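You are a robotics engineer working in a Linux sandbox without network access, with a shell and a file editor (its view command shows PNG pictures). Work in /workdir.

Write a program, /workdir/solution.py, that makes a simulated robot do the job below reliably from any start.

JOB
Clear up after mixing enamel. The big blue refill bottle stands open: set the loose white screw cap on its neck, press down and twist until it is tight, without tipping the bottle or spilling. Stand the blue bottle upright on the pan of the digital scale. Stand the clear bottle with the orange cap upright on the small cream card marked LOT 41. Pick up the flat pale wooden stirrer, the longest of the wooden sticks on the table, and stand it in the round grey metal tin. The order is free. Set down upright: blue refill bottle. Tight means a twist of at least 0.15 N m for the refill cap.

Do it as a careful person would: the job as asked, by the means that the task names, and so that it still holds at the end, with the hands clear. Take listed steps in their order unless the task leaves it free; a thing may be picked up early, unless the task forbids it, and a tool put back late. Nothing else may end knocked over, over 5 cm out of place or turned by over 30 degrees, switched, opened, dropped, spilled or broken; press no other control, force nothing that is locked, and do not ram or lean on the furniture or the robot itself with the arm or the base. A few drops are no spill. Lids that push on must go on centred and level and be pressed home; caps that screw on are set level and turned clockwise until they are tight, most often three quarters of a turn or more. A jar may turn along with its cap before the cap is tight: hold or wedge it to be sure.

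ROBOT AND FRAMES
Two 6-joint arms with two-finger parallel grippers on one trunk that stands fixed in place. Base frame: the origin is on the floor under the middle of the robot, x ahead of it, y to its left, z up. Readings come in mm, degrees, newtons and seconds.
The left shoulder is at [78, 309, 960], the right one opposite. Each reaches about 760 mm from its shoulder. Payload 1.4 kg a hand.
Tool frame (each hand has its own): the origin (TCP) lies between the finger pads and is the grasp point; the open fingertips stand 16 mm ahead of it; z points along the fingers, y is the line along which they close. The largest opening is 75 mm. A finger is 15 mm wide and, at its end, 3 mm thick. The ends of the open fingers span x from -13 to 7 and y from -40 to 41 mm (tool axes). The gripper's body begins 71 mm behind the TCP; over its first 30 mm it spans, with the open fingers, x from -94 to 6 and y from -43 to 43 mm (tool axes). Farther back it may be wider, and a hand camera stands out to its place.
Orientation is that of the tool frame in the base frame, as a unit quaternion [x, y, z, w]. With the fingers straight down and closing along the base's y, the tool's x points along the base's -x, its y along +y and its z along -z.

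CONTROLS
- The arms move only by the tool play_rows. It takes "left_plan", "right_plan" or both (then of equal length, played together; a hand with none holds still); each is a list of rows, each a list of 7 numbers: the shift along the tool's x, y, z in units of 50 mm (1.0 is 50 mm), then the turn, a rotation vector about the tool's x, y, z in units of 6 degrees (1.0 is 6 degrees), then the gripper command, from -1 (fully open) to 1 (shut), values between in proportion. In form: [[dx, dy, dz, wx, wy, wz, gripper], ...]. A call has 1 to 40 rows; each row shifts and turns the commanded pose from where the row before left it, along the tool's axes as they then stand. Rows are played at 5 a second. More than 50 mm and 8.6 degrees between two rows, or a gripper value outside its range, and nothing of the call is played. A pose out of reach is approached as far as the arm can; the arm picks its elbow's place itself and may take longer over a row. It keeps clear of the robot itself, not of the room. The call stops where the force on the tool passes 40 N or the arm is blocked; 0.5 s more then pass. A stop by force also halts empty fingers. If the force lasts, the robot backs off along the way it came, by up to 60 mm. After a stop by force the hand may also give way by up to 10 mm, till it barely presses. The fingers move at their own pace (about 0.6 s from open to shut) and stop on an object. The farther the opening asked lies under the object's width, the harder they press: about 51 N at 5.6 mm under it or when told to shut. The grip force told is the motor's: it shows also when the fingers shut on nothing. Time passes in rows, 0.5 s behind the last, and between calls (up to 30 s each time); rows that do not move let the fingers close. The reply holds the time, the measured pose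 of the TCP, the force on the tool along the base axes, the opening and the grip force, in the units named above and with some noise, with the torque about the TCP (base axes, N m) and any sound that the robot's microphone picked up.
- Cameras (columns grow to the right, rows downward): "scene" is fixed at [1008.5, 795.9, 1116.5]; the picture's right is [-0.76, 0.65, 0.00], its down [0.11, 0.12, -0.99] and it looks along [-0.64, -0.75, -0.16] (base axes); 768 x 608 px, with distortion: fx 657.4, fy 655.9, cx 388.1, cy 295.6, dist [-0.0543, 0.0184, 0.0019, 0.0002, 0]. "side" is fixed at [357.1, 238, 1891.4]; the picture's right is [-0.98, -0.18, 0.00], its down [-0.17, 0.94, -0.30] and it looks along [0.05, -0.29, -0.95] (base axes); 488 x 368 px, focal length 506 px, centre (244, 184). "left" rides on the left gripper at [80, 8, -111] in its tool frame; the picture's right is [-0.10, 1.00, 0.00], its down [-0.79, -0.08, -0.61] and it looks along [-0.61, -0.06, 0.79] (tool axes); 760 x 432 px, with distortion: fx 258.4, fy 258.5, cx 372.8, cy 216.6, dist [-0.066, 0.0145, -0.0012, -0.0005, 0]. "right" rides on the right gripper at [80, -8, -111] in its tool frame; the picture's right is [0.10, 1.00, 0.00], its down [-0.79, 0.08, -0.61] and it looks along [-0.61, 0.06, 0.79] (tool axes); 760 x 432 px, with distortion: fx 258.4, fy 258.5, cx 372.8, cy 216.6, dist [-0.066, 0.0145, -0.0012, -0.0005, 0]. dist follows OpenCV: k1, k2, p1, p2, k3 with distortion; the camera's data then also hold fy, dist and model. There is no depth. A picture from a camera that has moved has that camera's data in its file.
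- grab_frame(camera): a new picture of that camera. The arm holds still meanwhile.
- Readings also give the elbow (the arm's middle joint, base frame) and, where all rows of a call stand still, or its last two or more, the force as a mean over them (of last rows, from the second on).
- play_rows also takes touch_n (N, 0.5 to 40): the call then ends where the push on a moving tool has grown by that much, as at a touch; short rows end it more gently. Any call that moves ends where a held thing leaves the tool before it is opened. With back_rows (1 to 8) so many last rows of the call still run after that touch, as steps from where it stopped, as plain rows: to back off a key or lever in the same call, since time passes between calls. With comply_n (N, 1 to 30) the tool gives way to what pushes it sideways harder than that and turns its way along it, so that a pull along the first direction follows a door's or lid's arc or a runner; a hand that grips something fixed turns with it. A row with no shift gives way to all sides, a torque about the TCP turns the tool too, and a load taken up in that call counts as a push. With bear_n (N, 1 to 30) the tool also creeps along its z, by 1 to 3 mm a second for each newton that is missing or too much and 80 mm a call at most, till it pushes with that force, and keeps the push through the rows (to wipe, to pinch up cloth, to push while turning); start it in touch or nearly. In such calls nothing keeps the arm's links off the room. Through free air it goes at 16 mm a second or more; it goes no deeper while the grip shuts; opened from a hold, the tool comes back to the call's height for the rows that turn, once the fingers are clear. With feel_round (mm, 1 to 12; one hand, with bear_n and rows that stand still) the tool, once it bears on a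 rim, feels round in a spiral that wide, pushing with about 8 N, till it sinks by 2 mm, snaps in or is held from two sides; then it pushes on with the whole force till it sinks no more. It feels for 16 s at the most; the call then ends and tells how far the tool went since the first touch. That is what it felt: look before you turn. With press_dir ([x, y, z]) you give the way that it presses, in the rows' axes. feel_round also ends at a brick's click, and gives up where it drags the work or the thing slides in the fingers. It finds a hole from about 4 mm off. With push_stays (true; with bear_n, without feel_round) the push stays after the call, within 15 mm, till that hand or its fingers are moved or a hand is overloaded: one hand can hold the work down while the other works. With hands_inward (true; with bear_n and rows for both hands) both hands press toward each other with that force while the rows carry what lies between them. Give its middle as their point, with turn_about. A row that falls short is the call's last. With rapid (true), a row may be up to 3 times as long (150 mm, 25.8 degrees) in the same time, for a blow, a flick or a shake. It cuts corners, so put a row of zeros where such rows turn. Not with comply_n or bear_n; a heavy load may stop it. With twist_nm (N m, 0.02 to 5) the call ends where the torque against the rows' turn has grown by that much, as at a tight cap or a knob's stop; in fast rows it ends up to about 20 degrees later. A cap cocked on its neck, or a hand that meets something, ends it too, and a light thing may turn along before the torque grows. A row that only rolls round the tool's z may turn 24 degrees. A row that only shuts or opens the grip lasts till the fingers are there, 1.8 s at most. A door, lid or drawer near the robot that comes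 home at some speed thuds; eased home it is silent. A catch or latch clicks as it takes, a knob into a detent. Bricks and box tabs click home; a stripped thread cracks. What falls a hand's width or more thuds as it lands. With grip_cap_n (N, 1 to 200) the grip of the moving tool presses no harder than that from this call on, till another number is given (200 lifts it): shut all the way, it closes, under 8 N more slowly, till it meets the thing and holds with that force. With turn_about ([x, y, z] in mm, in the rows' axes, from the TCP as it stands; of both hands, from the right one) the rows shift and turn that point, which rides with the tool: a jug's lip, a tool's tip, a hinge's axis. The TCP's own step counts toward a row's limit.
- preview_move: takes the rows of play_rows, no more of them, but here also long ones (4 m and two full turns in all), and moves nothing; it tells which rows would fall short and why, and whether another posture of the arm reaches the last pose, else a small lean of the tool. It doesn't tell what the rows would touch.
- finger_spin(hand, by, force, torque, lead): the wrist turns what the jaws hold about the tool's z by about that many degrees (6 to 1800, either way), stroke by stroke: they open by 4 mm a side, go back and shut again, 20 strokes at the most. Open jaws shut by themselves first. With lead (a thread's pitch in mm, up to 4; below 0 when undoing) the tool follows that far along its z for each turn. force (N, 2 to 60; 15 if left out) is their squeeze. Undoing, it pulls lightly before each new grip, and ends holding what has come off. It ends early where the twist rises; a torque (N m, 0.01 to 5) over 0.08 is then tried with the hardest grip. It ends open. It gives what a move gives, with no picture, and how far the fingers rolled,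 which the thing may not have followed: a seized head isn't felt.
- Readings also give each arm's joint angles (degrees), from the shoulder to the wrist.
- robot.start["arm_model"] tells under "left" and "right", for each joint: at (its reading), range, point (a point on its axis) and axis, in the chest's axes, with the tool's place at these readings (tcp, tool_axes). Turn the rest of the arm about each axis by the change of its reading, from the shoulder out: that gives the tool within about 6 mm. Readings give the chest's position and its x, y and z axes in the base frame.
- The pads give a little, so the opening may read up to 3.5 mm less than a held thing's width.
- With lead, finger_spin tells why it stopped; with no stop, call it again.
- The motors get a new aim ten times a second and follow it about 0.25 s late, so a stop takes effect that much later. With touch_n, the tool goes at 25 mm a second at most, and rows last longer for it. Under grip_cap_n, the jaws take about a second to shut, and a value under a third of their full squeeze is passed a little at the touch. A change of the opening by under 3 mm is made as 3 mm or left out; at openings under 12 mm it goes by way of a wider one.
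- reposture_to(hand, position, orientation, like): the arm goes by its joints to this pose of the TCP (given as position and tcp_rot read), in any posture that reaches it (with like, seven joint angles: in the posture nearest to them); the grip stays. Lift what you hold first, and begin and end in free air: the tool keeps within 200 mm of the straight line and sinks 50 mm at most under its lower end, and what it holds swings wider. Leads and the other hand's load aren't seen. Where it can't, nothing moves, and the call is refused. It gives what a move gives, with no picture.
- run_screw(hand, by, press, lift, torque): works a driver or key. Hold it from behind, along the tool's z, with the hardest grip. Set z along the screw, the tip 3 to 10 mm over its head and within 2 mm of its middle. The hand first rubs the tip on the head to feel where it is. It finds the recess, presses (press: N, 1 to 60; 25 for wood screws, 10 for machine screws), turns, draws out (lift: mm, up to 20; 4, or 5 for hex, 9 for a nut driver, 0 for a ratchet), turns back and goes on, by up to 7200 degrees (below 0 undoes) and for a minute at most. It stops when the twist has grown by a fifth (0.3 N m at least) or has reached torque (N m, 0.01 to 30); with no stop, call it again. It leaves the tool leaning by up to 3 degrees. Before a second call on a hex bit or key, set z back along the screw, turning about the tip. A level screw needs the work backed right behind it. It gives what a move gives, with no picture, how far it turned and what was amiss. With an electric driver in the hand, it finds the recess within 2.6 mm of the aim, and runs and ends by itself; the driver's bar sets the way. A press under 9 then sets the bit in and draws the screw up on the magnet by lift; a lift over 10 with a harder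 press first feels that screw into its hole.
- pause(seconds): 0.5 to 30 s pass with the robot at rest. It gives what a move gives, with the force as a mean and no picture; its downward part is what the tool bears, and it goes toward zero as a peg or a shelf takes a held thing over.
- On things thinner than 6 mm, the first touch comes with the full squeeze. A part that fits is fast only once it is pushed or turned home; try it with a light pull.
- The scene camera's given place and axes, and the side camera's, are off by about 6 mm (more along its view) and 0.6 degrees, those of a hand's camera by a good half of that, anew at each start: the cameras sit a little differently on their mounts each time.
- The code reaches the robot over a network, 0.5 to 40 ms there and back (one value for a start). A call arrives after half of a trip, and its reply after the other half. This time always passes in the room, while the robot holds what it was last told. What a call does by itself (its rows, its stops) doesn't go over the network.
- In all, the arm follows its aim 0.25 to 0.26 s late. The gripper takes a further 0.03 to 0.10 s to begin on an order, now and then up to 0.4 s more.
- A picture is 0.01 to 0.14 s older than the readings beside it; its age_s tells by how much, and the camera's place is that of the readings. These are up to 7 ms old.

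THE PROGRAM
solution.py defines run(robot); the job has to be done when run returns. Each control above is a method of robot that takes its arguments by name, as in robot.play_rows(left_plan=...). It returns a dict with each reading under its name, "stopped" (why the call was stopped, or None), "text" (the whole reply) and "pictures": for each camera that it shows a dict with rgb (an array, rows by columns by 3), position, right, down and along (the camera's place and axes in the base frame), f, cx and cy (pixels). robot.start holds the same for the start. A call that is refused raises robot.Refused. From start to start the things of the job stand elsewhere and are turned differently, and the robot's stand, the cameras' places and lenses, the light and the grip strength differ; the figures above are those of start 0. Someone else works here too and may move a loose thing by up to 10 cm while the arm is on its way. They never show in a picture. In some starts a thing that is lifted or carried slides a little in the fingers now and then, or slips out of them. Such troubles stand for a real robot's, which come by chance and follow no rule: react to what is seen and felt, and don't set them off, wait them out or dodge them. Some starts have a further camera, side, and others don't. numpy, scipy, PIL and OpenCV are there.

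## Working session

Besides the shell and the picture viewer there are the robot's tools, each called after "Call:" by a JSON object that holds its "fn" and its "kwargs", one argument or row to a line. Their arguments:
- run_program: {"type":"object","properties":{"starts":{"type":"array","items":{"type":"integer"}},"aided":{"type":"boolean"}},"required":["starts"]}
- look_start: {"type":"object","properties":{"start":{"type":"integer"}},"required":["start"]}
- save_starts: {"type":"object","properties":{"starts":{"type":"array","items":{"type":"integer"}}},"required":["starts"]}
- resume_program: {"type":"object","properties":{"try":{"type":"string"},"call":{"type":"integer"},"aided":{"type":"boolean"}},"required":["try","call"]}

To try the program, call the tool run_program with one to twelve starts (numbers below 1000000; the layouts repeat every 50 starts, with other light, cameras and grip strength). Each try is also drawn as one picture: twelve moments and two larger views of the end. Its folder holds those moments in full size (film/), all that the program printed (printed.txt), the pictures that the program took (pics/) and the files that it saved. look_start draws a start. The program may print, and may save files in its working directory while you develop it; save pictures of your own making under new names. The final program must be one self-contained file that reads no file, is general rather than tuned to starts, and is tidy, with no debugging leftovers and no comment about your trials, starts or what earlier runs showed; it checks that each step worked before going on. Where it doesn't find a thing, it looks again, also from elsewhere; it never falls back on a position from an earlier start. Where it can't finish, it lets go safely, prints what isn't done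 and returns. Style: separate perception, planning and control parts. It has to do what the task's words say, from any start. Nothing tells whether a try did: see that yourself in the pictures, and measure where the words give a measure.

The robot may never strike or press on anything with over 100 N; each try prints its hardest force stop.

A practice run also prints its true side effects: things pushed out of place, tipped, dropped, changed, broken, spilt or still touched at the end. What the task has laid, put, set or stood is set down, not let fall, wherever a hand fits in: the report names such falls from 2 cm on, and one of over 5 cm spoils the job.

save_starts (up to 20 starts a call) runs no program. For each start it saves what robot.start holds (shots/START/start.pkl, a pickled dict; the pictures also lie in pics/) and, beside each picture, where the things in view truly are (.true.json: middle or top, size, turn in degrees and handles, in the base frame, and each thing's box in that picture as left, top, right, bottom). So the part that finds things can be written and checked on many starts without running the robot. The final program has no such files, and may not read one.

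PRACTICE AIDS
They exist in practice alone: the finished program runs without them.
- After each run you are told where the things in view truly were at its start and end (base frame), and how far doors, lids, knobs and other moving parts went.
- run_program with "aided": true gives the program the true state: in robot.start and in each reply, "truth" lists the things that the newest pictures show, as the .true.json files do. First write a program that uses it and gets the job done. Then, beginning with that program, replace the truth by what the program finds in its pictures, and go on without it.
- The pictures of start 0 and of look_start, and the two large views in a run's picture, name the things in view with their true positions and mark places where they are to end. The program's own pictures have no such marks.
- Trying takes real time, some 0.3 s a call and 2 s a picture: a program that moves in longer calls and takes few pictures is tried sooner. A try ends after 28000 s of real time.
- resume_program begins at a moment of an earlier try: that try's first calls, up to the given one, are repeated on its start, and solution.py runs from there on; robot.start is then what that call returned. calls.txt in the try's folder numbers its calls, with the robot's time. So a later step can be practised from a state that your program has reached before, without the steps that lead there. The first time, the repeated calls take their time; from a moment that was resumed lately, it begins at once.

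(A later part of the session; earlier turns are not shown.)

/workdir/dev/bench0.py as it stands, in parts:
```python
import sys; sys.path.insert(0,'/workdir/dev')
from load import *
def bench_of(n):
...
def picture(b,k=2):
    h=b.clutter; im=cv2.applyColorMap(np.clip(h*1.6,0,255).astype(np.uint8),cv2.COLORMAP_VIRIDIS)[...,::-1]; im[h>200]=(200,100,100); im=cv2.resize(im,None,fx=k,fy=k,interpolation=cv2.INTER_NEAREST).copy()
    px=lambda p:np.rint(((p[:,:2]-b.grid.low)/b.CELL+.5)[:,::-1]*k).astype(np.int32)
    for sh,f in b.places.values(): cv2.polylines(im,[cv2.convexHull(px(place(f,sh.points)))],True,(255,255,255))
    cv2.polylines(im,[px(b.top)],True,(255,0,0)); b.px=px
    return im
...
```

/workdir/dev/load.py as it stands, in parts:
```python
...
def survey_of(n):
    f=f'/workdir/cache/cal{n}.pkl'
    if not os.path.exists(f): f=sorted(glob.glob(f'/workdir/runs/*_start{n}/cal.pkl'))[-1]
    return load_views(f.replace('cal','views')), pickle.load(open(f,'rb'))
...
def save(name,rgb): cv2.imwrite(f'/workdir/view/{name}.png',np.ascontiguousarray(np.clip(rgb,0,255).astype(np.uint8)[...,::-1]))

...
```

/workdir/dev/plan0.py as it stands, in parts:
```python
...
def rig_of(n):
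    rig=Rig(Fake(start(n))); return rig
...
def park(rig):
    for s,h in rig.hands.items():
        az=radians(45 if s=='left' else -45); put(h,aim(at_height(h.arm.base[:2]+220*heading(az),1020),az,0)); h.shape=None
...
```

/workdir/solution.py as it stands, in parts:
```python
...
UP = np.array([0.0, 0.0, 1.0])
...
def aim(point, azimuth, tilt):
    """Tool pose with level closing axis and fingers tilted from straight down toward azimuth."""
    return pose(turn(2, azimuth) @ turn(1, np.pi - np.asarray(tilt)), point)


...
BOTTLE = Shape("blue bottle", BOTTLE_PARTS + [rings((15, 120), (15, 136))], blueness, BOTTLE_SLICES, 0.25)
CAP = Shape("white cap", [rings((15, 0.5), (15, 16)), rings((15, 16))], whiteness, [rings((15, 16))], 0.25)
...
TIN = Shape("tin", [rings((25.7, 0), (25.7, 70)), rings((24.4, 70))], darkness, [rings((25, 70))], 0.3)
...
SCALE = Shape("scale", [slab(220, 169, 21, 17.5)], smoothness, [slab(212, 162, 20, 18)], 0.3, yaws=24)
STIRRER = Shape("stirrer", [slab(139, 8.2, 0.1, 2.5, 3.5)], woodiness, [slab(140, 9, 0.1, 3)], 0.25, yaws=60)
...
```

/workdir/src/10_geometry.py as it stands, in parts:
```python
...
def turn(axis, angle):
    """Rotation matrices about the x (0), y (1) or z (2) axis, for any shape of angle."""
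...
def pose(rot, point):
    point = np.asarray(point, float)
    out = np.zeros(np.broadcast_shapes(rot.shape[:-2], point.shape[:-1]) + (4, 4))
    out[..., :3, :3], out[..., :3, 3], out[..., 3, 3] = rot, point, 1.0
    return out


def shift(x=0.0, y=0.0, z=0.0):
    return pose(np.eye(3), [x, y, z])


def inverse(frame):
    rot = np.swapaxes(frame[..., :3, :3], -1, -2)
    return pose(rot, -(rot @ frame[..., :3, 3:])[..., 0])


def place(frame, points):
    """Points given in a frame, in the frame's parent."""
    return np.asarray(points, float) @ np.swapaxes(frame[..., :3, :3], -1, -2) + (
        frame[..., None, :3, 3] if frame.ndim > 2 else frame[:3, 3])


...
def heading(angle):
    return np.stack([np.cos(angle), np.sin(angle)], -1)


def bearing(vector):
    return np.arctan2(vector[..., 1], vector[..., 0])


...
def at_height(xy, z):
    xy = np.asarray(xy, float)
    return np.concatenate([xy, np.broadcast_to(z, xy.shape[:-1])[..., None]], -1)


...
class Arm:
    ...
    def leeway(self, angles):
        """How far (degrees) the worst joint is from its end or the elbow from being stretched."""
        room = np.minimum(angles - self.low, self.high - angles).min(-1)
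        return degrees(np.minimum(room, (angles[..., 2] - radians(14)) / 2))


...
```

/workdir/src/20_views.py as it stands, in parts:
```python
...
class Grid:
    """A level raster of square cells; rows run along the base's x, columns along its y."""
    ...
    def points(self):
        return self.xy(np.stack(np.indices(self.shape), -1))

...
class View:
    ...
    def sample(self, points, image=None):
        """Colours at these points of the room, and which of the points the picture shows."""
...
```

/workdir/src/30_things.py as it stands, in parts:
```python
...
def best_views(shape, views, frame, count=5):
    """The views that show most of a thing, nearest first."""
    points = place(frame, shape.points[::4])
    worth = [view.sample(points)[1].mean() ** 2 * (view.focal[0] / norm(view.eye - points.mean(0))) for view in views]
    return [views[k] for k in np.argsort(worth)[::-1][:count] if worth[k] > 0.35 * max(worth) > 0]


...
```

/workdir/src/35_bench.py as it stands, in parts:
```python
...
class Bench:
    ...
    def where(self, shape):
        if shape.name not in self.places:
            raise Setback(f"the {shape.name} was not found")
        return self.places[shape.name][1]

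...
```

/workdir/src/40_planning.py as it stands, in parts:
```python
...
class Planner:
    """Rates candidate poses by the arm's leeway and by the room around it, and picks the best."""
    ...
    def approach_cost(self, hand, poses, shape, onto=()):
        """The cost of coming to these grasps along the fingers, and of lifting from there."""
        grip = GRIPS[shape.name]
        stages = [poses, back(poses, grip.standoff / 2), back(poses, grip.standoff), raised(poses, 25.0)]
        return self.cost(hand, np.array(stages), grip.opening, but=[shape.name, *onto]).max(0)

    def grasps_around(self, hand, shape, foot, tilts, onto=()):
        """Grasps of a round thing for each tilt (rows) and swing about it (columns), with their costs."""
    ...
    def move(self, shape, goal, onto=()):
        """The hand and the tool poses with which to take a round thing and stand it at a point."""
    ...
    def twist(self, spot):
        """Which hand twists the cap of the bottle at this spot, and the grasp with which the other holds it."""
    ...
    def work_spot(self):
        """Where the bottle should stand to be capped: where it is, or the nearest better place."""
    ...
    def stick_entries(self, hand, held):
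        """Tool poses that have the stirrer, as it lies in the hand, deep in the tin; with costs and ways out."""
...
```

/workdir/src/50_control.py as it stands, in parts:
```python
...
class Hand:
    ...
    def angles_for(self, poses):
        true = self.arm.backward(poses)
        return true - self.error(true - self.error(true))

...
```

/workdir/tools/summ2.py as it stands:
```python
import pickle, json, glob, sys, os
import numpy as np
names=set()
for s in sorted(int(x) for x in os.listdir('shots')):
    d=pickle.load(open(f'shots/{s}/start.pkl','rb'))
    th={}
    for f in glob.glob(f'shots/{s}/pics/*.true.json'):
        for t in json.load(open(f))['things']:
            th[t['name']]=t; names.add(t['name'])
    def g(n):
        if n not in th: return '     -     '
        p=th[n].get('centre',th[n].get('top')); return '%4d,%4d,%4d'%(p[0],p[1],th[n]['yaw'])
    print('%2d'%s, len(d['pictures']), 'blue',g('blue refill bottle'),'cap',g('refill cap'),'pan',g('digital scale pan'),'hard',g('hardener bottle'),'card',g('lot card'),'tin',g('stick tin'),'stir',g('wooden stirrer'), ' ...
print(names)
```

```bash
cd /workdir && cat dev/e8.py dev/e9.py; ls runs shots | head -120; cat shots/0/pics/*scene.true.json | head -60
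```

```text
def run(robot):
    rig=restore(robot,'008_start5')
    h=rig.hands['left']; r=rig.hands['right']; Z=rig.calibration.table
    show('start',h); h.rest(3); show('rest',h)
    for k in range(4):
        h.play([[0,0,-3,0,0,0]]); show('up',h)
    B=h.pose[:2,3]
    az=bearing(B-h.arm.base[:2]); total=0
    h.open_to(42); show('open',h)
    G=aim([*B,Z+136.5],az+radians(80),0)
    h.line_to(G); log(h.settle(G)); show('back',h); h.shut(50); show('grip',h); tr(rig,'right')
    for i in range(24):
        st=h.play(np.tile([0,0,0,0,0,radians(4)],(2,1)),bear_n=5); show('turn',h); log('      holder',r.reading('ft_torque'),r.reading('wrist_force'))
        tr(rig,'right')
        if st or h.reading('ft_torque')[2]>1.2: break
    log(rig.readings['text'])
def run(robot):
    rig=restore(robot,'008_start5'); out=[]
    for side,T in (('left',aim([400,120,950],radians(-25),radians(5))),('right',aim([600,-200,900],radians(10),radians(40)))):
        h=rig.hands[side]; jmove(h,T); h.rest()
        for j in range(6):
            q0=h.angles; d=0.
            st=radians(0.25 if j<3 else 0.4)
            for s in [1]*6+[-1]*12+[1]*6:
                e=np.eye(6)[j]; P=h.arm.forward(np.array([q0+e*d,q0+e*(d+s*st)])); d+=s*st
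                h.play([gap(P[0],P[1])])
                out.append((side,j,d,h.angles,h.reading('position'),h.reading('wrist_force'),h.reading('ft_torque')))
    pickle.dump(out,open('fr.pkl','wb'))
runs:
005_start0
006_start0
006_start2
006_start7
007_start5
008_start5
009_start5
010_start0
010_start1
010_start13
010_start14
010_start20
010_start26
010_start29
010_start3
010_start30
010_start47
010_start6
010_start8
011_start5
012_start5
013_start5
014_start5
015_start5
016_start5
017_start5

shots:
0
1
10
1006
103
11
12
123415
13
14
15
154
16
17
18
19
2
20
2007
205
21
22
23
234516
24
25
26
27
28
29
3
30
3008
31
32
33
34
345617
35
36
37
38
39
4
40
4009
41
42
43
44
45
456718
46
47
48
49
5
50
50010
51
52
567819
6
60011
7
70012
8
800013
9
900014
{"time_s": 0.0, "things": [{"name": "blue refill bottle", "centre": [446.0, 132.0, 826.0], "size": [56.0, 56.0, 133.0], "yaw": -4.0, "tilt": 0, "foot_top_z": [760.0, 893.0], "box": [369, 358, 411, 461]}, {"name": "digital scale pan", "top": [612.0, -20.0, 778.0], "size": [146.0, 140.0], "yaw": 90.0}, {"name": "hardener bottle", "centre": [378.0, -255.0, 814.0], "size": [38.0, 38.0, 108.0], "yaw": -133.0, "tilt": 0, "foot_top_z": [760.0, 868.0], "box": [274, 334, 296, 385]}, {"name": "lot card", "centre": [416.0, -76.0, 760.0], "size": [90.0, 130.0, 1.0], "yaw": 148.0, "tilt": 0, "foot_top_z": [760.0, 761.0], "box": [295, 397, 353, 425]}, {"name": "wooden stirrer", "centre": [620.0, -330.0, 762.0], "size": [9.0, 4.0, 140.0], "yaw": 90.0, "tilt": 90, "foot_top_z": [760.0, 764.0], "box": [104, 387, 184, 405]}, {"name": "stick tin", "centre": [659.0, -176.0, 795.0], "size": [52.0, 52.0, 70.0], "yaw": -31.0, "tilt": 0, "foot_top_z": [760.0, 830.0], "box": [136, 377, 174, 431]}, {"name": "bottle cap", "centre": [378.0, -255.0, 864.0], "size":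 [27.0, 27.0, 15.0], "yaw": -133.0, "tilt": 0, "foot_top_z": [856.0, 871.0], "box": [277, 324, 291, 335]}, {"name": "bottle cap", "centre": [665.0, 380.0, 852.0], "size": [27.0, 27.0, 15.0], "yaw": 90.0, "tilt": 0, "foot_top_z": [844.0, 859.0], "box": [368, 488, 399, 517]}]}
```

View /workdir/start0/pics/000_scene.png

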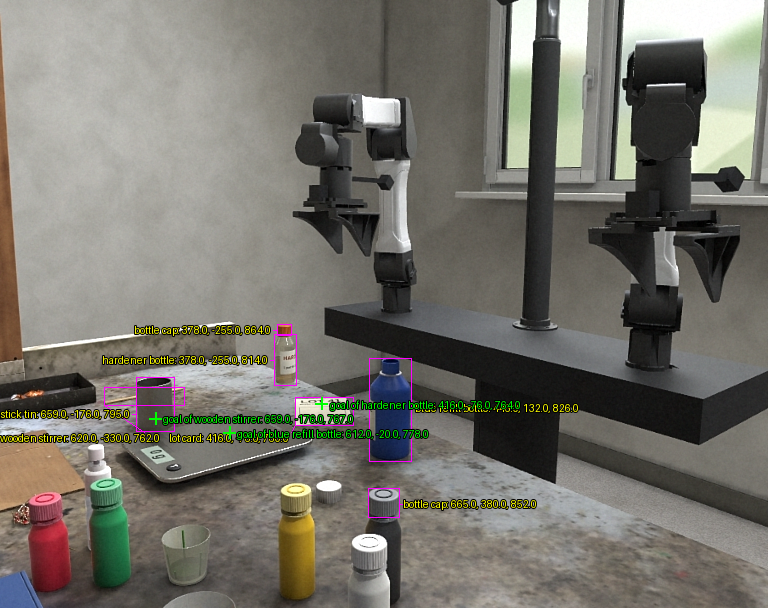

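```bash
cd /workdir && cat > /tmp/a.py <<'E'
import sys; sys.path.insert(0,'/workdir/dev')
from bench0 import *
ims=[]
for n in (26,29,47,1,20,6):
    b=bench_of(n); im=picture(b,2)
    for p in b.bases: cv2.circle(im,tuple(map(int,b.px(p[None])[0])),5,(255,255,255),-1)
    im=np.ascontiguousarray(im[::-1,::-1]); cv2.putText(im,str(n),(5,20),0,0.7,(255,255,255),2); ims.append(im)
save('a',np.vstack([np.hstack(ims[k:k+2]) for k in (0,2,4)]))
E
OMP_NUM_THREADS=1 python3 /tmp/a.py; python3 tools/summ2.py | head -60
```

```text
 0 4 blue  446, 132,  -4 cap      -      pan  612, -20,  90 hard  378,-255,-133 card  416, -76, 148 tin  659,-176, -31 stir  620,-330,  90 z [760.0, 893.0] [277. 443.] [ 282. -174.]
 1 4 blue  397, -97,-171 cap  516,-247,  45 pan  383,-412,  45 hard  166,-466, -17 card  269,-255,-150 tin  334,-594, -68 stir  170,-636,  45 z [760.0, 893.0] [307. 298.] [ 270. -286.]
 2 4 blue  340, 120,   6 cap  490, 240,  90 pan  512,  30,  90 hard  282,-235,  95 card  309, -34,   7 tin  625,-183, -75 stir  520,-280,  90 z [760.0, 893.0] [261.  84.] [ 299. -155.]
 3 4 blue  429, 273,-178 cap  490, 290,  90 pan  512,  80,  90 hard  419,-174, -86 card  306,  54,  48 tin  520, -92, 112 stir  520,-230,  90 z [760.0, 893.0] [239. 489.] [266. -62.]
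 4 4 blue  469, 331, -66 cap      -      pan  612,  80,  90 hard  578,-196, 177 card  434,  47, 175 tin  633, -57, 152 stir  620,-230,  90 z [760.0, 893.0] [238. 489.] [266. -58.]
 5 4 blue  389, 115,  -7 cap  490, 190,  90 pan  512, -20,  90 hard  320,-344,  28 card  403,-207, -13 tin  539,-212, 121 stir  520,-330,  90 z [760.0, 893.0] [307. 300.] [ 309. -244.]
 6 4 blue  478, 317,  16 cap      -      pan  612,  80,  90 hard  608, -99,-122 card  413, -58, 146 tin  720,-123,  29 stir  620,-230,  90 z [760.0, 893.0] [243. 484.] [260. -85.]
 7 4 blue  444, 310,-142 cap  540, 290,  90 pan  562,  80,  90 hard  378,-154, -44 card  349,  69, -17 tin  689,-116,  72 stir  570,-230,  90 z [760.0, 893.0] [238. 490.] [264. -62.]
 8 4 blue  601, 202,  14 cap  540, 240,  90 pan  562,  30,  90 hard  353,-152, -58 card  390, -20, 158 tin  705,-135, -72 stir  570,-280,  90 z [760.0, 893.0] [290. 163.] [ 297. -152.]
 9 4 blue  450, 332,  81 cap      -      pan  612,  80,  90 hard  376, -68, 162 card  509,-151, 111 tin  710, -66, 138 stir  620,-230,  90 z [760.0, 893.0] [240. 486.] [257. -94.]
10 4 blue  607, 208, -45 cap  540, 240,  90 pan  562,  30,  90 hard  437,-215,-119 card  376, -26, 168 tin  683,-227, -75 stir  570,-280,  90 z [760.0, 893.0] [264. 458.] [259. -87.]
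11 4 blue  495, 167,   1 cap  540, 240,  90 pan  562,  30,  90 hard  533,-213, 147 card  368, -61,  27 tin  703,-206,  -6 stir  570,-280,  90 z [760.0, 893.0] [269. 459.] [ 297. -151.]
12 4 blue  419, 220, 132 cap  540, 190,  90 pan  562, -20,  90 hard  372,-279, -13 card  350,-118,  23 tin  646,-257,   4 stir  570,-330,  90 z [760.0, 893.0] [276. 443.] [ 251. -110.]
13 4 blue  390,  81, -18 cap  540, 190,  90 pan  562, -20,  90 hard  527,-261,  90 card  410,-244,  13 tin  679,-242, 135 stir  570,-330,  90 z [760.0, 893.0] [288. 424.] [ 288. -168.]
14 4 blue  324, 180,  68 cap  490, 240,  90 pan  512,  30,  90 hard  265,-258, 157 card  314, -42, 123 tin  543,-241,  96 stir  520,-280,  90 z [760.0, 893.0] [262.  72.] [ 251. -103.]
15 4 blue  404, 164, 179 cap  590, 240,  90 pan  612,  30,  90 hard  385,-282, -64 card  401,  43,-161 tin  648,-134,-172 stir  620,-280,  90 z [760.0, 893.0] [304. 141.] [ 301. -143.]
16 4 blue  321, 138, 148 cap  490, 240,  90 pan  512,  30,  90 hard  325,-176, 146 card  300, -46,-180 tin  620,-147,  99 stir  520,-280,  90 z [760.0, 893.0] [254.  95.] [ 293. -159.]
17 4 blue  510, 178,-118 cap      -      pan  612, -20,  90 hard  476,-119, 139 card  438,  -6,  10 tin  670,-238, -33 stir  620,-330,  90 z [760.0, 893.0] [267. 454.] [ 290. -163.]
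18 4 blue  476, 285, -17 cap      -      pan  612,  30,  90 hard  450,-309,-149 card  431,-113, -39 tin  739,-188, 104 stir  620,-280,  90 z [760.0, 893.0] [263. 460.] [ 297. -159.]
19 4 blue  427, 176,-177 cap  540, 190,  90 pan  562, -20,  90 hard  533,-245,-101 card  378,  -6, -84 tin  680,-273, -96 stir  570,-330,  90 z [760.0, 893.0] [274. 446.] [ 285. -172.]
20 4 blue  388, -81, -45 cap  587,-177,  45 pan  454,-341,  45 hard  228,-468, -52 card  231,-243, -54 tin  394,-574,-111 stir  240,-566,  45 z [760.0, 893.0] [306. 300.] [ 285. -358.]
21 4 blue  450, 300,-157 cap      -      pan  612,  80,  90 hard  479,-197, -27 card  414,  53,   9 tin  720,-153,   3 stir  620,-230,  90 z [760.0, 893.0] [244. 482.] [255. -98.]
22 4 blue  381, 193,-127 cap  490, 190,  90 pan  512, -20,  90 hard  435,-178, -35 card  295,-229,   3 tin  652,-281,  56 stir  520,-330,  90 z [760.0, 893.0] [269.  53.] [ 274. -190.]
23 4 blue  425, 319, -67 cap      -      pan  562,  30,  90 hard  317,-142,-102 card  348,  24,-170 tin  577,-157,   3 stir  570,-280,  90 z [760.0, 893.0] [247. 482.] [257. -93.]
24 4 blue  497, 181,-116 cap      -      pan  612, -20,  90 hard  459,-203,-172 card  417, -90, 159 tin  644,-157,  93 stir  620,-330,  90 z [760.0, 893.0] [270. 451.] [ 286. -170.]
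25 4 blue  466, 121, -67 cap  590, 290,  90 pan  612,  80,  90 hard  414,-182, 176 card  426,   0, -47 tin  702,-100,  16 stir  620,-230,  90 z [760.0, 893.0] [296. 154.] [ 297. -149.]
26 4 blue  293,  70, 124 cap  490, 190,  90 pan  512, -20,  90 hard  360,-289, 171 card  332,-102,-158 tin  594,-211, 145 stir  520,-330,  90 z [760.0, 893.0] [261.  75.] [ 284. -176.]
27 4 blue  382, 228,  79 cap  590, 240,  90 pan  612,  30,  90 hard  517,-237, -22 card  397,-118, 155 tin  717,-181,-146 stir  620,-280,  90 z [760.0, 893.0] [300. 143.] [ 293. -157.]
28 4 blue  458, 310, -59 cap      -      pan  562,  30,  90 hard  326,-142, 148 card  381,  54,  24 tin  684,-239,-141 stir  570,-280,  90 z [760.0, 893.0] [247. 476.] [ 248. -114.]
29 4 blue  395,-119, 167 cap  552,-212,  45 pan  419,-376,  45 hard  202,-419, -84 card  229,-290, 134 tin  335,-594, -88 stir  205,-601,  45 z [760.0, 893.0] [305. 299.] [ 237. -312.]
30 4 blue  454, 353,  65 cap  540, 290,  90 pan  562,  80,  90 hard  318,-204,  74 card  378,   2,   9 tin  622, -97,-107 stir  570,-230,  90 z [760.0, 893.0] [239. 494.] [263. -72.]
31 4 blue  416, 178, 123 cap  540, 240,  90 pan  562,  30,  90 hard  336,-110, -23 card  477,-148, -54 tin  622,-207, -74 stir  570,-280,  90 z [760.0, 893.0] [302. 140.] [ 248. -112.]
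32 4 blue  336, 196, 132 cap  540, 190,  90 pan  562, -20,  90 hard  315,-176,  19 card  354, -17,-148 tin  698,-265,   3 stir  570,-330,  90 z [760.0, 893.0] [271. 450.] [ 287. -167.]
33 4 blue  517, 300, 110 cap      -      pan  612,  80,  90 hard  436,-186, -36 card  421,  78,-176 tin  674,-102, 148 stir  620,-230,  90 z [760.0, 893.0] [242. 487.] [266. -54.]
34 4 blue  399, 261,  43 cap  590, 290,  90 pan  612,  80,  90 hard  414,-197, -79 card  517, -98, -75 tin  729,-154, -95 stir  620,-230,  90 z [760.0, 893.0] [252. 471.] [260. -82.]
35 4 blue  431, 231, 168 cap  590, 190,  90 pan  612, -20,  90 hard  605,-226, -77 card  421,-103,  -9 tin  740,-257,  78 stir  620,-330,  90 z [760.0, 893.0] [264.  68.] [ 294. -156.]
36 4 blue  349, 203,-109 cap  540, 190,  90 pan  562, -20,  90 hard  452,-258,-148 card  372,-122,  99 tin  717,-196, -83 stir  570,-330,  90 z [760.0, 893.0] [260.  79.] [ 283. -172.]
37 4 blue  491, 218, -91 cap  540, 290,  90 pan  562,  80,  90 hard  368,-267, 112 card  352, -92, 160 tin  647,-112, -10 stir  570,-230,  90 z [760.0, 893.0] [256. 467.] [260. -78.]
38 4 blue  365, 242,  93 cap  540, 240,  90 pan  562,  30,  90 hard  482, -95, -51 card  368, -63, -22 tin  637,-108,  -4 stir  570,-280,  90 z [760.0, 893.0] [252. 472.] [256. -97.]
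39 4 blue  475, 208, -68 cap      -      pan  612,  30,  90 hard  559,-222, 175 card  413, -21,-123 tin  665,-137, -27 stir  620,-280,  90 z [760.0, 893.0] [261. 463.] [ 252. -104.]
40 4 blue  426, 259, -64 cap  540, 240,  90 pan  562,  30,  90 hard  450,-200,  62 card  384,  30,  97 tin  682,-109, -46 stir  570,-280,  90 z [760.0, 893.0] [251. 472.] [ 302. -140.]
41 4 blue  405, 329, 149 cap  590, 290,  90 pan  612,  80,  90 hard  383,-133, -62 card  419,  -2,  53 tin  665,-101,   9 stir  620,-230,  90 z [760.0, 893.0] [296. 158.] [256. -96.]
42 4 blue  414, 223,-114 cap  490, 190,  90 pan  512, -20,  90 hard  368,-366, -88 card  301,-103, 141 tin  567,-211,  10 stir  520,-330,  90 z [760.0, 893.0] [268.  58.] [ 296. -163.]
43 4 blue  457, 185,-171 cap      -      pan  612, -20,  90 hard  425,-290,  10 card  432, -91,-177 tin  647,-186, 173 stir  620,-330,  90 z [760.0, 893.0] [274. 445.] [ 282. -176.]
44 4 blue  421, 258,  75 cap  490, 240,  90 pan  512,  30,  90 hard  283,-270, -68 card  355,  43,-173 tin  578,-142,  39 stir  520,-280,  90 z [760.0, 893.0] [257. 473.] [ 250. -111.]
45 4 blue  573, 176,  10 cap  540, 240,  90 pan  562,  30,  90 hard  505,-171, 160 card  361, -12,   7 tin  688,-142,  -6 stir  570,-280,  90 z [760.0, 893.0] [261. 462.] [256. -96.]
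46 4 blue  372, 214,  61 cap  540, 190,  90 pan  562, -20,  90 hard  333,-341, -65 card  377, -25,  32 tin  639,-282,  69 stir  570,-330,  90 z [760.0, 893.0] [268.  58.] [ 277. -184.]
47 4 blue  438, 244, 140 cap      -      pan  662,  30,  90 hard  415,-102,-114 card  510, -60,-180 tin  741,-229,-113 stir  670,-280,  90 z [760.0, 893.0] [258. 465.] [258. -88.]
48 4 blue  391, 105,-130 cap      -      pan  612, -20,  90 hard  469,-303,  26 card  426,-126,-145 tin  618,-195, 157 stir  620,-330,  90 z [760.0, 893.0] [283. 434.] [ 286. -171.]
49 4 blue  527, 223, -39 cap  540, 290,  90 pan  562,  80,  90 hard  394,-222, -56 card  366,  -5,   2 tin  627,-162, 111 stir  570,-230,  90 z [760.0, 893.0] [252. 468.] [256. -95.]
50 4 blue  446, 132,  -4 cap      -      pan  612, -20,  90 hard  378,-255,-133 card  416, -76, 148 tin  659,-176, -31 stir  620,-330,  90 z [760.0, 893.0] [277. 443.] [ 301. -139.]
51 4 blue  397, -97,-172 cap  516,-248,  45 pan  383,-412,  45 hard  166,-466, -17 card  269,-255,-150 tin  334,-594, -68 stir  170,-636,  45 z [760.0, 893.0] [307. 300.] [ 301. -331.]
52 4 blue  340, 120,   6 cap  490, 240,  90 pan  512,  30,  90 hard  282,-235,  95 card  309, -34,   7 tin  625,-183, -75 stir  520,-280,  90 z [760.0, 893.0] [272. 449.] [ 249. -110.]
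103 4 blue  429, 273,-178 cap  490, 290,  90 pan  512,  80,  90 hard  419,-174, -86 card  306,  54,  48 tin  520, -92, 112 stir  520,-230,  90 z [760.0, 893.0] [238. 488.] [265. -69.]
154 4 blue  469, 331, -66 cap      -      pan  612,  80,  90 hard  578,-196, 177 card  434,  47, 175 tin  633, -57, 152 stir  620,-230,  90 z [760.0, 893.0] [238. 489.] [ 398. -300.]
205 4 blue  389, 115,  -7 cap  490, 190,  90 pan  512, -20,  90 hard  320,-344,  28 card  403,-207, -13 tin  539,-212, 121 stir  520,-330,  90 z [760.0, 893.0] [307. 300.] [ 273. -191.]
1006 4 blue  478, 317,  16 cap      -      pan  612,  80,  90 hard  608, -99,-122 card  413, -58, 146 tin  720,-123,  29 stir  620,-230,  90 z [760.0, 893.0] [240. 483.] [ 255. -100.]
2007 4 blue  444, 310,-142 cap  540, 290,  90 pan  562,  80,  90 hard  378,-154, -44 card  349,  69, -17 tin  689,-116,  72 stir  570,-230,  90 z [760.0, 893.0] [238. 490.] [263. -76.]
3008 4 blue  601, 202,  14 cap  540, 240,  90 pan  562,  30,  90 hard  353,-152, -58 card  390, -20, 158 tin  705,-135, -72 stir  570,-280,  90 z [760.0, 893.0] [257. 465.] [ 255. -100.]
4009 4 blue  450, 332,  81 cap  590, 290,  90 pan  612,  80,  90 hard  376, -68, 162 card  509,-151, 111 tin  710, -66, 138 stir  620,-230,  90 z [760.0, 893.0] [298. 146.] [258. -89.]
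```

View /workdir/view/a.png

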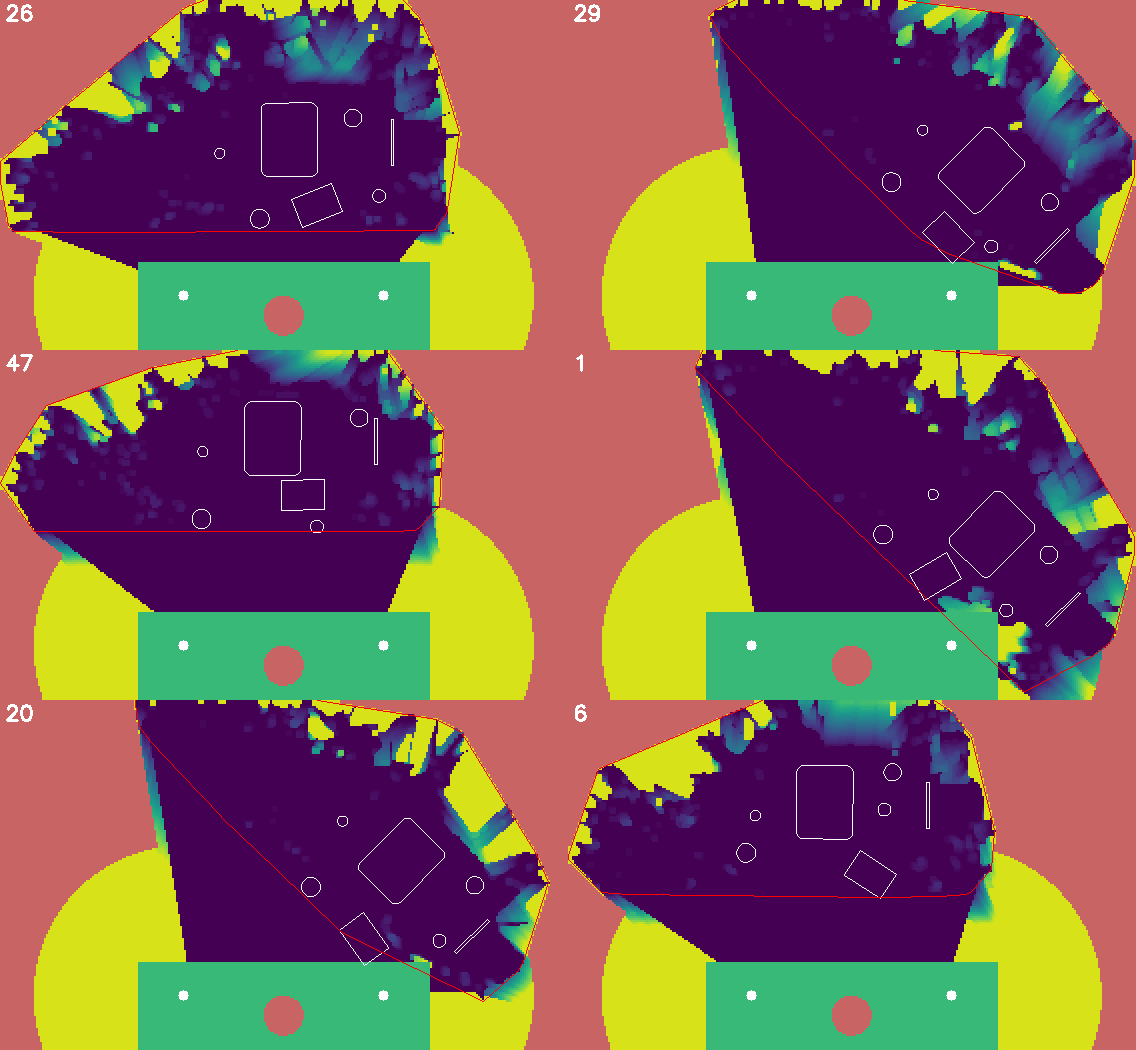

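```bash
cd /workdir && cat > /tmp/a.py <<'E'
import sys; sys.path.insert(0,'/workdir/dev')
from plan0 import *
n=26; b=bench_of(n); rig=rig_of(n); park(rig); P=Planner(rig.hands,b)
for h in rig.hands.values():
    print(h.side,h.arm.base,degrees(h.arm.low),degrees(h.arm.high),h.arm.lengths,h.arm.wrist_in_tool,h.arm.shoulder_out)
    T,c=P.grasps_around(h,BOTTLE,b.where(BOTTLE)[:3,3],np.arange(-10,61,10)); print(c.min(1))
    T,c=P.grasps_around(h,CAP,b.where(CAP)[:3,3],np.arange(0,41,5)); print(c.min(1))
for s in ([400,100],[380,80],[420,120],[400,150],[360,60]):
    spot=np.array(s+[b.level]); 
    for f in (lambda:P.move(BOTTLE,spot).cost,lambda:P.twist(spot)[2],lambda:P.move(CAP,spot+133*UP,[BOTTLE.name]).cost):
        try: print(round(f(),1),end=' ')
        except Setback as e: print(e,end=' ')
    print(s)
E
OMP_NUM_THREADS=1 python3 /tmp/a.py
```

```text
left [ 59.9 300.  960. ] [-173.   -88.   -11.8  -74.2  -88.  -118. ] [148.  118.  161.2 101.8  88.  118. ] [264.  252.2  74.1] [ -44.    -0.  -166.3] 20.03132
[1.1 0.  0.  0.2 0.7 1.4 2.3 3.5]
[0.  0.  0.  0.1 0.2 0.4 0.7 1.  1.4]
right [  59.9 -300.   960. ] [-148.   -88.   -11.8  -74.3  -88.  -118. ] [173.  118.  161.2 101.7  88.  118. ] [264.  252.3  74. ] [ -44.     0.  -166.3] 19.996570000000002
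[2.5 2.3 0.  0.2 0.7 1.4 2.3 3.4]
[inf inf inf inf inf inf inf inf  4.]
0.1 0.9 0.1 [400, 100]
0.1 0.9 0.1 [380, 80]
0.1 1.0 0.1 [420, 120]
0.1 5.9 0.0 [400, 150]
0.1 3.2 0.1 [360, 60]
```

```bash
cd /workdir && cat > /tmp/a.py <<'E'
import sys; sys.path.insert(0,'/workdir/dev')
from plan0 import *
n=26; b=bench_of(n); rig=rig_of(n); park(rig); P=Planner(rig.hands,b)
cc=P.capping_cost
def f(s):
    c=cc(s); print(s,c); return c
P.capping_cost=f
try: P.work_spot()
except Setback as e: print(e)
print(b.level, b.where(BOTTLE))
E
OMP_NUM_THREADS=1 python3 /tmp/a.py
```

```text
[289.4  70.5 761.4] inf
[296.   68.  761.4] inf
[296.   86.  761.4] inf
[296.   50.  761.4] inf
[296.  104.  761.4] inf
[296.   14.  761.4] inf
[296.   32.  761.4] inf
[296.  140.  761.4] inf
[296.  122.  761.4] inf
[296.  158.  761.4] inf
[314.  158.  761.4] inf
[314.   32.  761.4] inf
no arm finds room to work on the bottle
761.4266352574823 [[  1.    0.    0.  289.4]
 [  0.    1.    0.   70.5]
 [  0.    0.    1.  761.4]
 [  0.    0.    0.    1. ]]
```

```bash
cd /workdir && cat > /tmp/a.py <<'E'
import sys; sys.path.insert(0,'/workdir/dev')
from plan0 import *
for n in (47,6,29,1,20):
    b=bench_of(n); rig=rig_of(n); park(rig); P=Planner(rig.hands,b); h=rig.hands['right']
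    frame=b.where(STIRRER); print(n,frame[:3,3],degrees(bearing(frame[:2,0])),b.where(TIN)[:3,3])
    for end in (0,np.pi):
      for flip in (0,np.pi):
        row=[]
        for tilt in radians(np.arange(0,46,10)):
            azimuth = bearing(frame[:2, 0]) + end
            corner = np.array([7.0 * np.cos(flip), 0, 16])
            point = frame[:3, 3] - STICK_GRIP * at_height(heading(azimuth), 0.0)
            take = aim(point, azimuth, tilt) @ shift(*-corner) @ pose(turn(2, flip), np.zeros(3))
            q=h.angles_for(take); lee=h.arm.leeway(q)
            cost = P.approach_cost(h, take[None], STIRRER)[0]
            poses, above, costs = P.stick_entries(h, inverse(take) @ frame)
            l2=np.minimum(h.arm.leeway(h.angles_for(poses)),h.arm.leeway(h.angles_for(above)))
            row.append('t%.0f lee%.0f c%.1f | best lee%.0f c%.1f'%(degrees(tilt),lee,cost,l2.max(),costs.min()))
        print('  end %.0f flip %.0f: '%(degrees(end),degrees(flip)),' ;; '.join(row))
E
OMP_NUM_THREADS=1 python3 /tmp/a.py
```

```text
47 [ 671.8 -279.   761.9] 0.10329221201917621 [ 742.1 -228.3  761.9]
  end 0 flip 0:  t0 lee-24 cinf | best lee-13 cinf ;; t10 lee-14 cinf | best lee-11 cinf ;; t20 lee7 c1.9 | best lee-9 cinf ;; t30 lee21 c0.0 | best lee-5 cinf ;; t40 lee30 c0.0 | best lee-3 cinf
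  end 0 flip 180:  t0 lee-60 cinf | best lee31 c0.0 ;; t10 lee-60 cinf | best lee32 c0.0 ;; t20 lee-60 cinf | best lee34 c0.0 ;; t30 lee-60 cinf | best lee32 c0.6 ;; t40 lee-60 cinf | best lee27 c2.0
  end 180 flip 0:  t0 lee-60 cinf | best lee-13 cinf ;; t10 lee-60 cinf | best lee-11 cinf ;; t20 lee-78 cinf | best lee-9 cinf ;; t30 lee-105 cinf | best lee-5 cinf ;; t40 lee-131 cinf | best lee-3 cinf
  end 180 flip 180:  t0 lee-85 cinf | best lee31 c0.0 ;; t10 lee-112 cinf | best lee32 c0.0 ;; t20 lee-138 cinf | best lee34 c0.0 ;; t30 lee-163 cinf | best lee32 c0.6 ;; t40 lee-297 cinf | best lee27 c2.0
6 [ 628.6 -230.6  761.4] 0.0 [ 728.4 -124.2  761.4]
  end 0 flip 0:  t0 lee-15 cinf | best lee-18 cinf ;; t10 lee4 cinf | best lee-11 cinf ;; t20 lee20 c0.0 | best lee-7 cinf ;; t30 lee29 c0.0 | best lee-0 cinf ;; t40 lee37 c0.0 | best lee2 cinf
  end 0 flip 180:  t0 lee-53 cinf | best lee30 c0.0 ;; t10 lee-53 cinf | best lee32 c0.0 ;; t20 lee-53 cinf | best lee33 c0.0 ;; t30 lee-53 cinf | best lee31 c0.6 ;; t40 lee-53 cinf | best lee26 c2.1
  end 180 flip 0:  t0 lee-55 cinf | best lee-18 cinf ;; t10 lee-56 cinf | best lee-11 cinf ;; t20 lee-56 cinf | best lee-7 cinf ;; t30 lee-80 cinf | best lee-0 cinf ;; t40 lee-105 cinf | best lee2 cinf
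  end 180 flip 180:  t0 lee-62 cinf | best lee30 c0.0 ;; t10 lee-87 cinf | best lee32 c0.0 ;; t20 lee-111 cinf | best lee33 c0.0 ;; t30 lee-135 cinf | best lee31 c0.6 ;; t40 lee-157 cinf | best lee26 c2.1
29 [ 207.8 -601.8  762. ] 134.8189893477409 [ 338.5 -595.6  762. ]
  end 0 flip 0:  t0 lee-44 cinf | best lee17 c4.2 ;; t10 lee-45 cinf | best lee26 c2.1 ;; t20 lee-47 cinf | best lee33 c0.0 ;; t30 lee-49 cinf | best lee35 c0.0 ;; t40 lee-52 cinf | best lee37 c0.0
  end 0 flip 180:  t0 lee28 cinf | best lee35 c0.6 ;; t10 lee19 cinf | best lee43 c0.0 ;; t20 lee3 cinf | best lee44 c0.0 ;; t30 lee-23 cinf | best lee45 c0.0 ;; t40 lee-37 cinf | best lee46 c0.0
  end 180 flip 0:  t0 lee45 cinf | best lee17 c4.2 ;; t10 lee46 cinf | best lee26 c2.1 ;; t20 lee35 cinf | best lee33 c0.0 ;; t30 lee25 cinf | best lee35 c0.0 ;; t40 lee16 cinf | best lee37 c0.0
  end 180 flip 180:  t0 lee-35 cinf | best lee35 c0.6 ;; t10 lee-31 cinf | best lee43 c0.0 ;; t20 lee-28 cinf | best lee44 c0.0 ;; t30 lee-26 cinf | best lee45 c0.0 ;; t40 lee-24 cinf | best lee46 c0.0
1 [ 167.4 -635.5  761.8] 134.9809185423304 [ 331.3 -592.7  761.8]
  end 0 flip 0:  t0 lee-35 cinf | best lee17 c4.2 ;; t10 lee-38 cinf | best lee26 c1.2 ;; t20 lee-40 cinf | best lee33 c0.0 ;; t30 lee-43 cinf | best lee35 c0.0 ;; t40 lee-47 cinf | best lee36 c0.0
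  end 0 flip 180:  t0 lee26 cinf | best lee34 c0.6 ;; t10 lee17 cinf | best lee43 c0.0 ;; t20 lee-2 cinf | best lee44 c0.0 ;; t30 lee-24 cinf | best lee44 c0.0 ;; t40 lee-39 cinf | best lee46 c0.0
  end 180 flip 0:  t0 lee43 c3.2 | best lee17 c4.2 ;; t10 lee48 c13.1 | best lee26 c1.2 ;; t20 lee41 cinf | best lee33 c0.0 ;; t30 lee32 cinf | best lee35 c0.0 ;; t40 lee23 cinf | best lee36 c0.0
  end 180 flip 180:  t0 lee-24 cinf | best lee34 c0.6 ;; t10 lee-20 cinf | best lee43 c0.0 ;; t20 lee-16 cinf | best lee44 c0.0 ;; t30 lee-13 cinf | best lee44 c0.0 ;; t40 lee-11 cinf | best lee46 c0.0
20 [ 235.6 -566.4  760.8] 134.73953523287562 [ 389.3 -574.7  760.8]
  end 0 flip 0:  t0 lee-51 cinf | best lee16 c2.7 ;; t10 lee-52 cinf | best lee23 c0.6 ;; t20 lee-53 cinf | best lee29 c0.0 ;; t30 lee-55 cinf | best lee31 c0.0 ;; t40 lee-56 cinf | best lee34 c0.0
  end 0 flip 180:  t0 lee31 cinf | best lee40 c0.6 ;; t10 lee22 cinf | best lee44 c0.0 ;; t20 lee8 cinf | best lee44 c0.0 ;; t30 lee-20 cinf | best lee45 c0.0 ;; t40 lee-34 cinf | best lee46 c0.0
  end 180 flip 0:  t0 lee48 c6.8 | best lee16 c2.7 ;; t10 lee41 c19.0 | best lee23 c0.6 ;; t20 lee30 cinf | best lee29 c0.0 ;; t30 lee20 cinf | best lee31 c0.0 ;; t40 lee10 cinf | best lee34 c0.0
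  end 180 flip 180:  t0 lee-45 cinf | best lee40 c0.6 ;; t10 lee-43 cinf | best lee44 c0.0 ;; t20 lee-40 cinf | best lee44 c0.0 ;; t30 lee-38 cinf | best lee45 c0.0 ;; t40 lee-36 cinf | best lee46 c0.0
```

```bash
cd /workdir && cat > /tmp/a.py <<'E'
import sys; sys.path.insert(0,'/workdir/dev')
from bench0 import *
ims=[]
for n in (0,1,3,6,8,14,26,47):
    b=bench_of(n); views,c=survey_of(n); f=b.where(SCALE)
    g=Grid([-130,-100],[130,100],1.0); P=place(f,at_height(g.points().reshape(-1,2),18.)).reshape(g.shape+(3,))
    for v in best_views(SCALE,views,f,2): ims.append(v.sample(P)[0])
save('a',np.vstack([np.hstack(ims[k:k+8]) for k in (0,8)]))
E
OMP_NUM_THREADS=1 python3 /tmp/a.py
```

```text
(no output)
```

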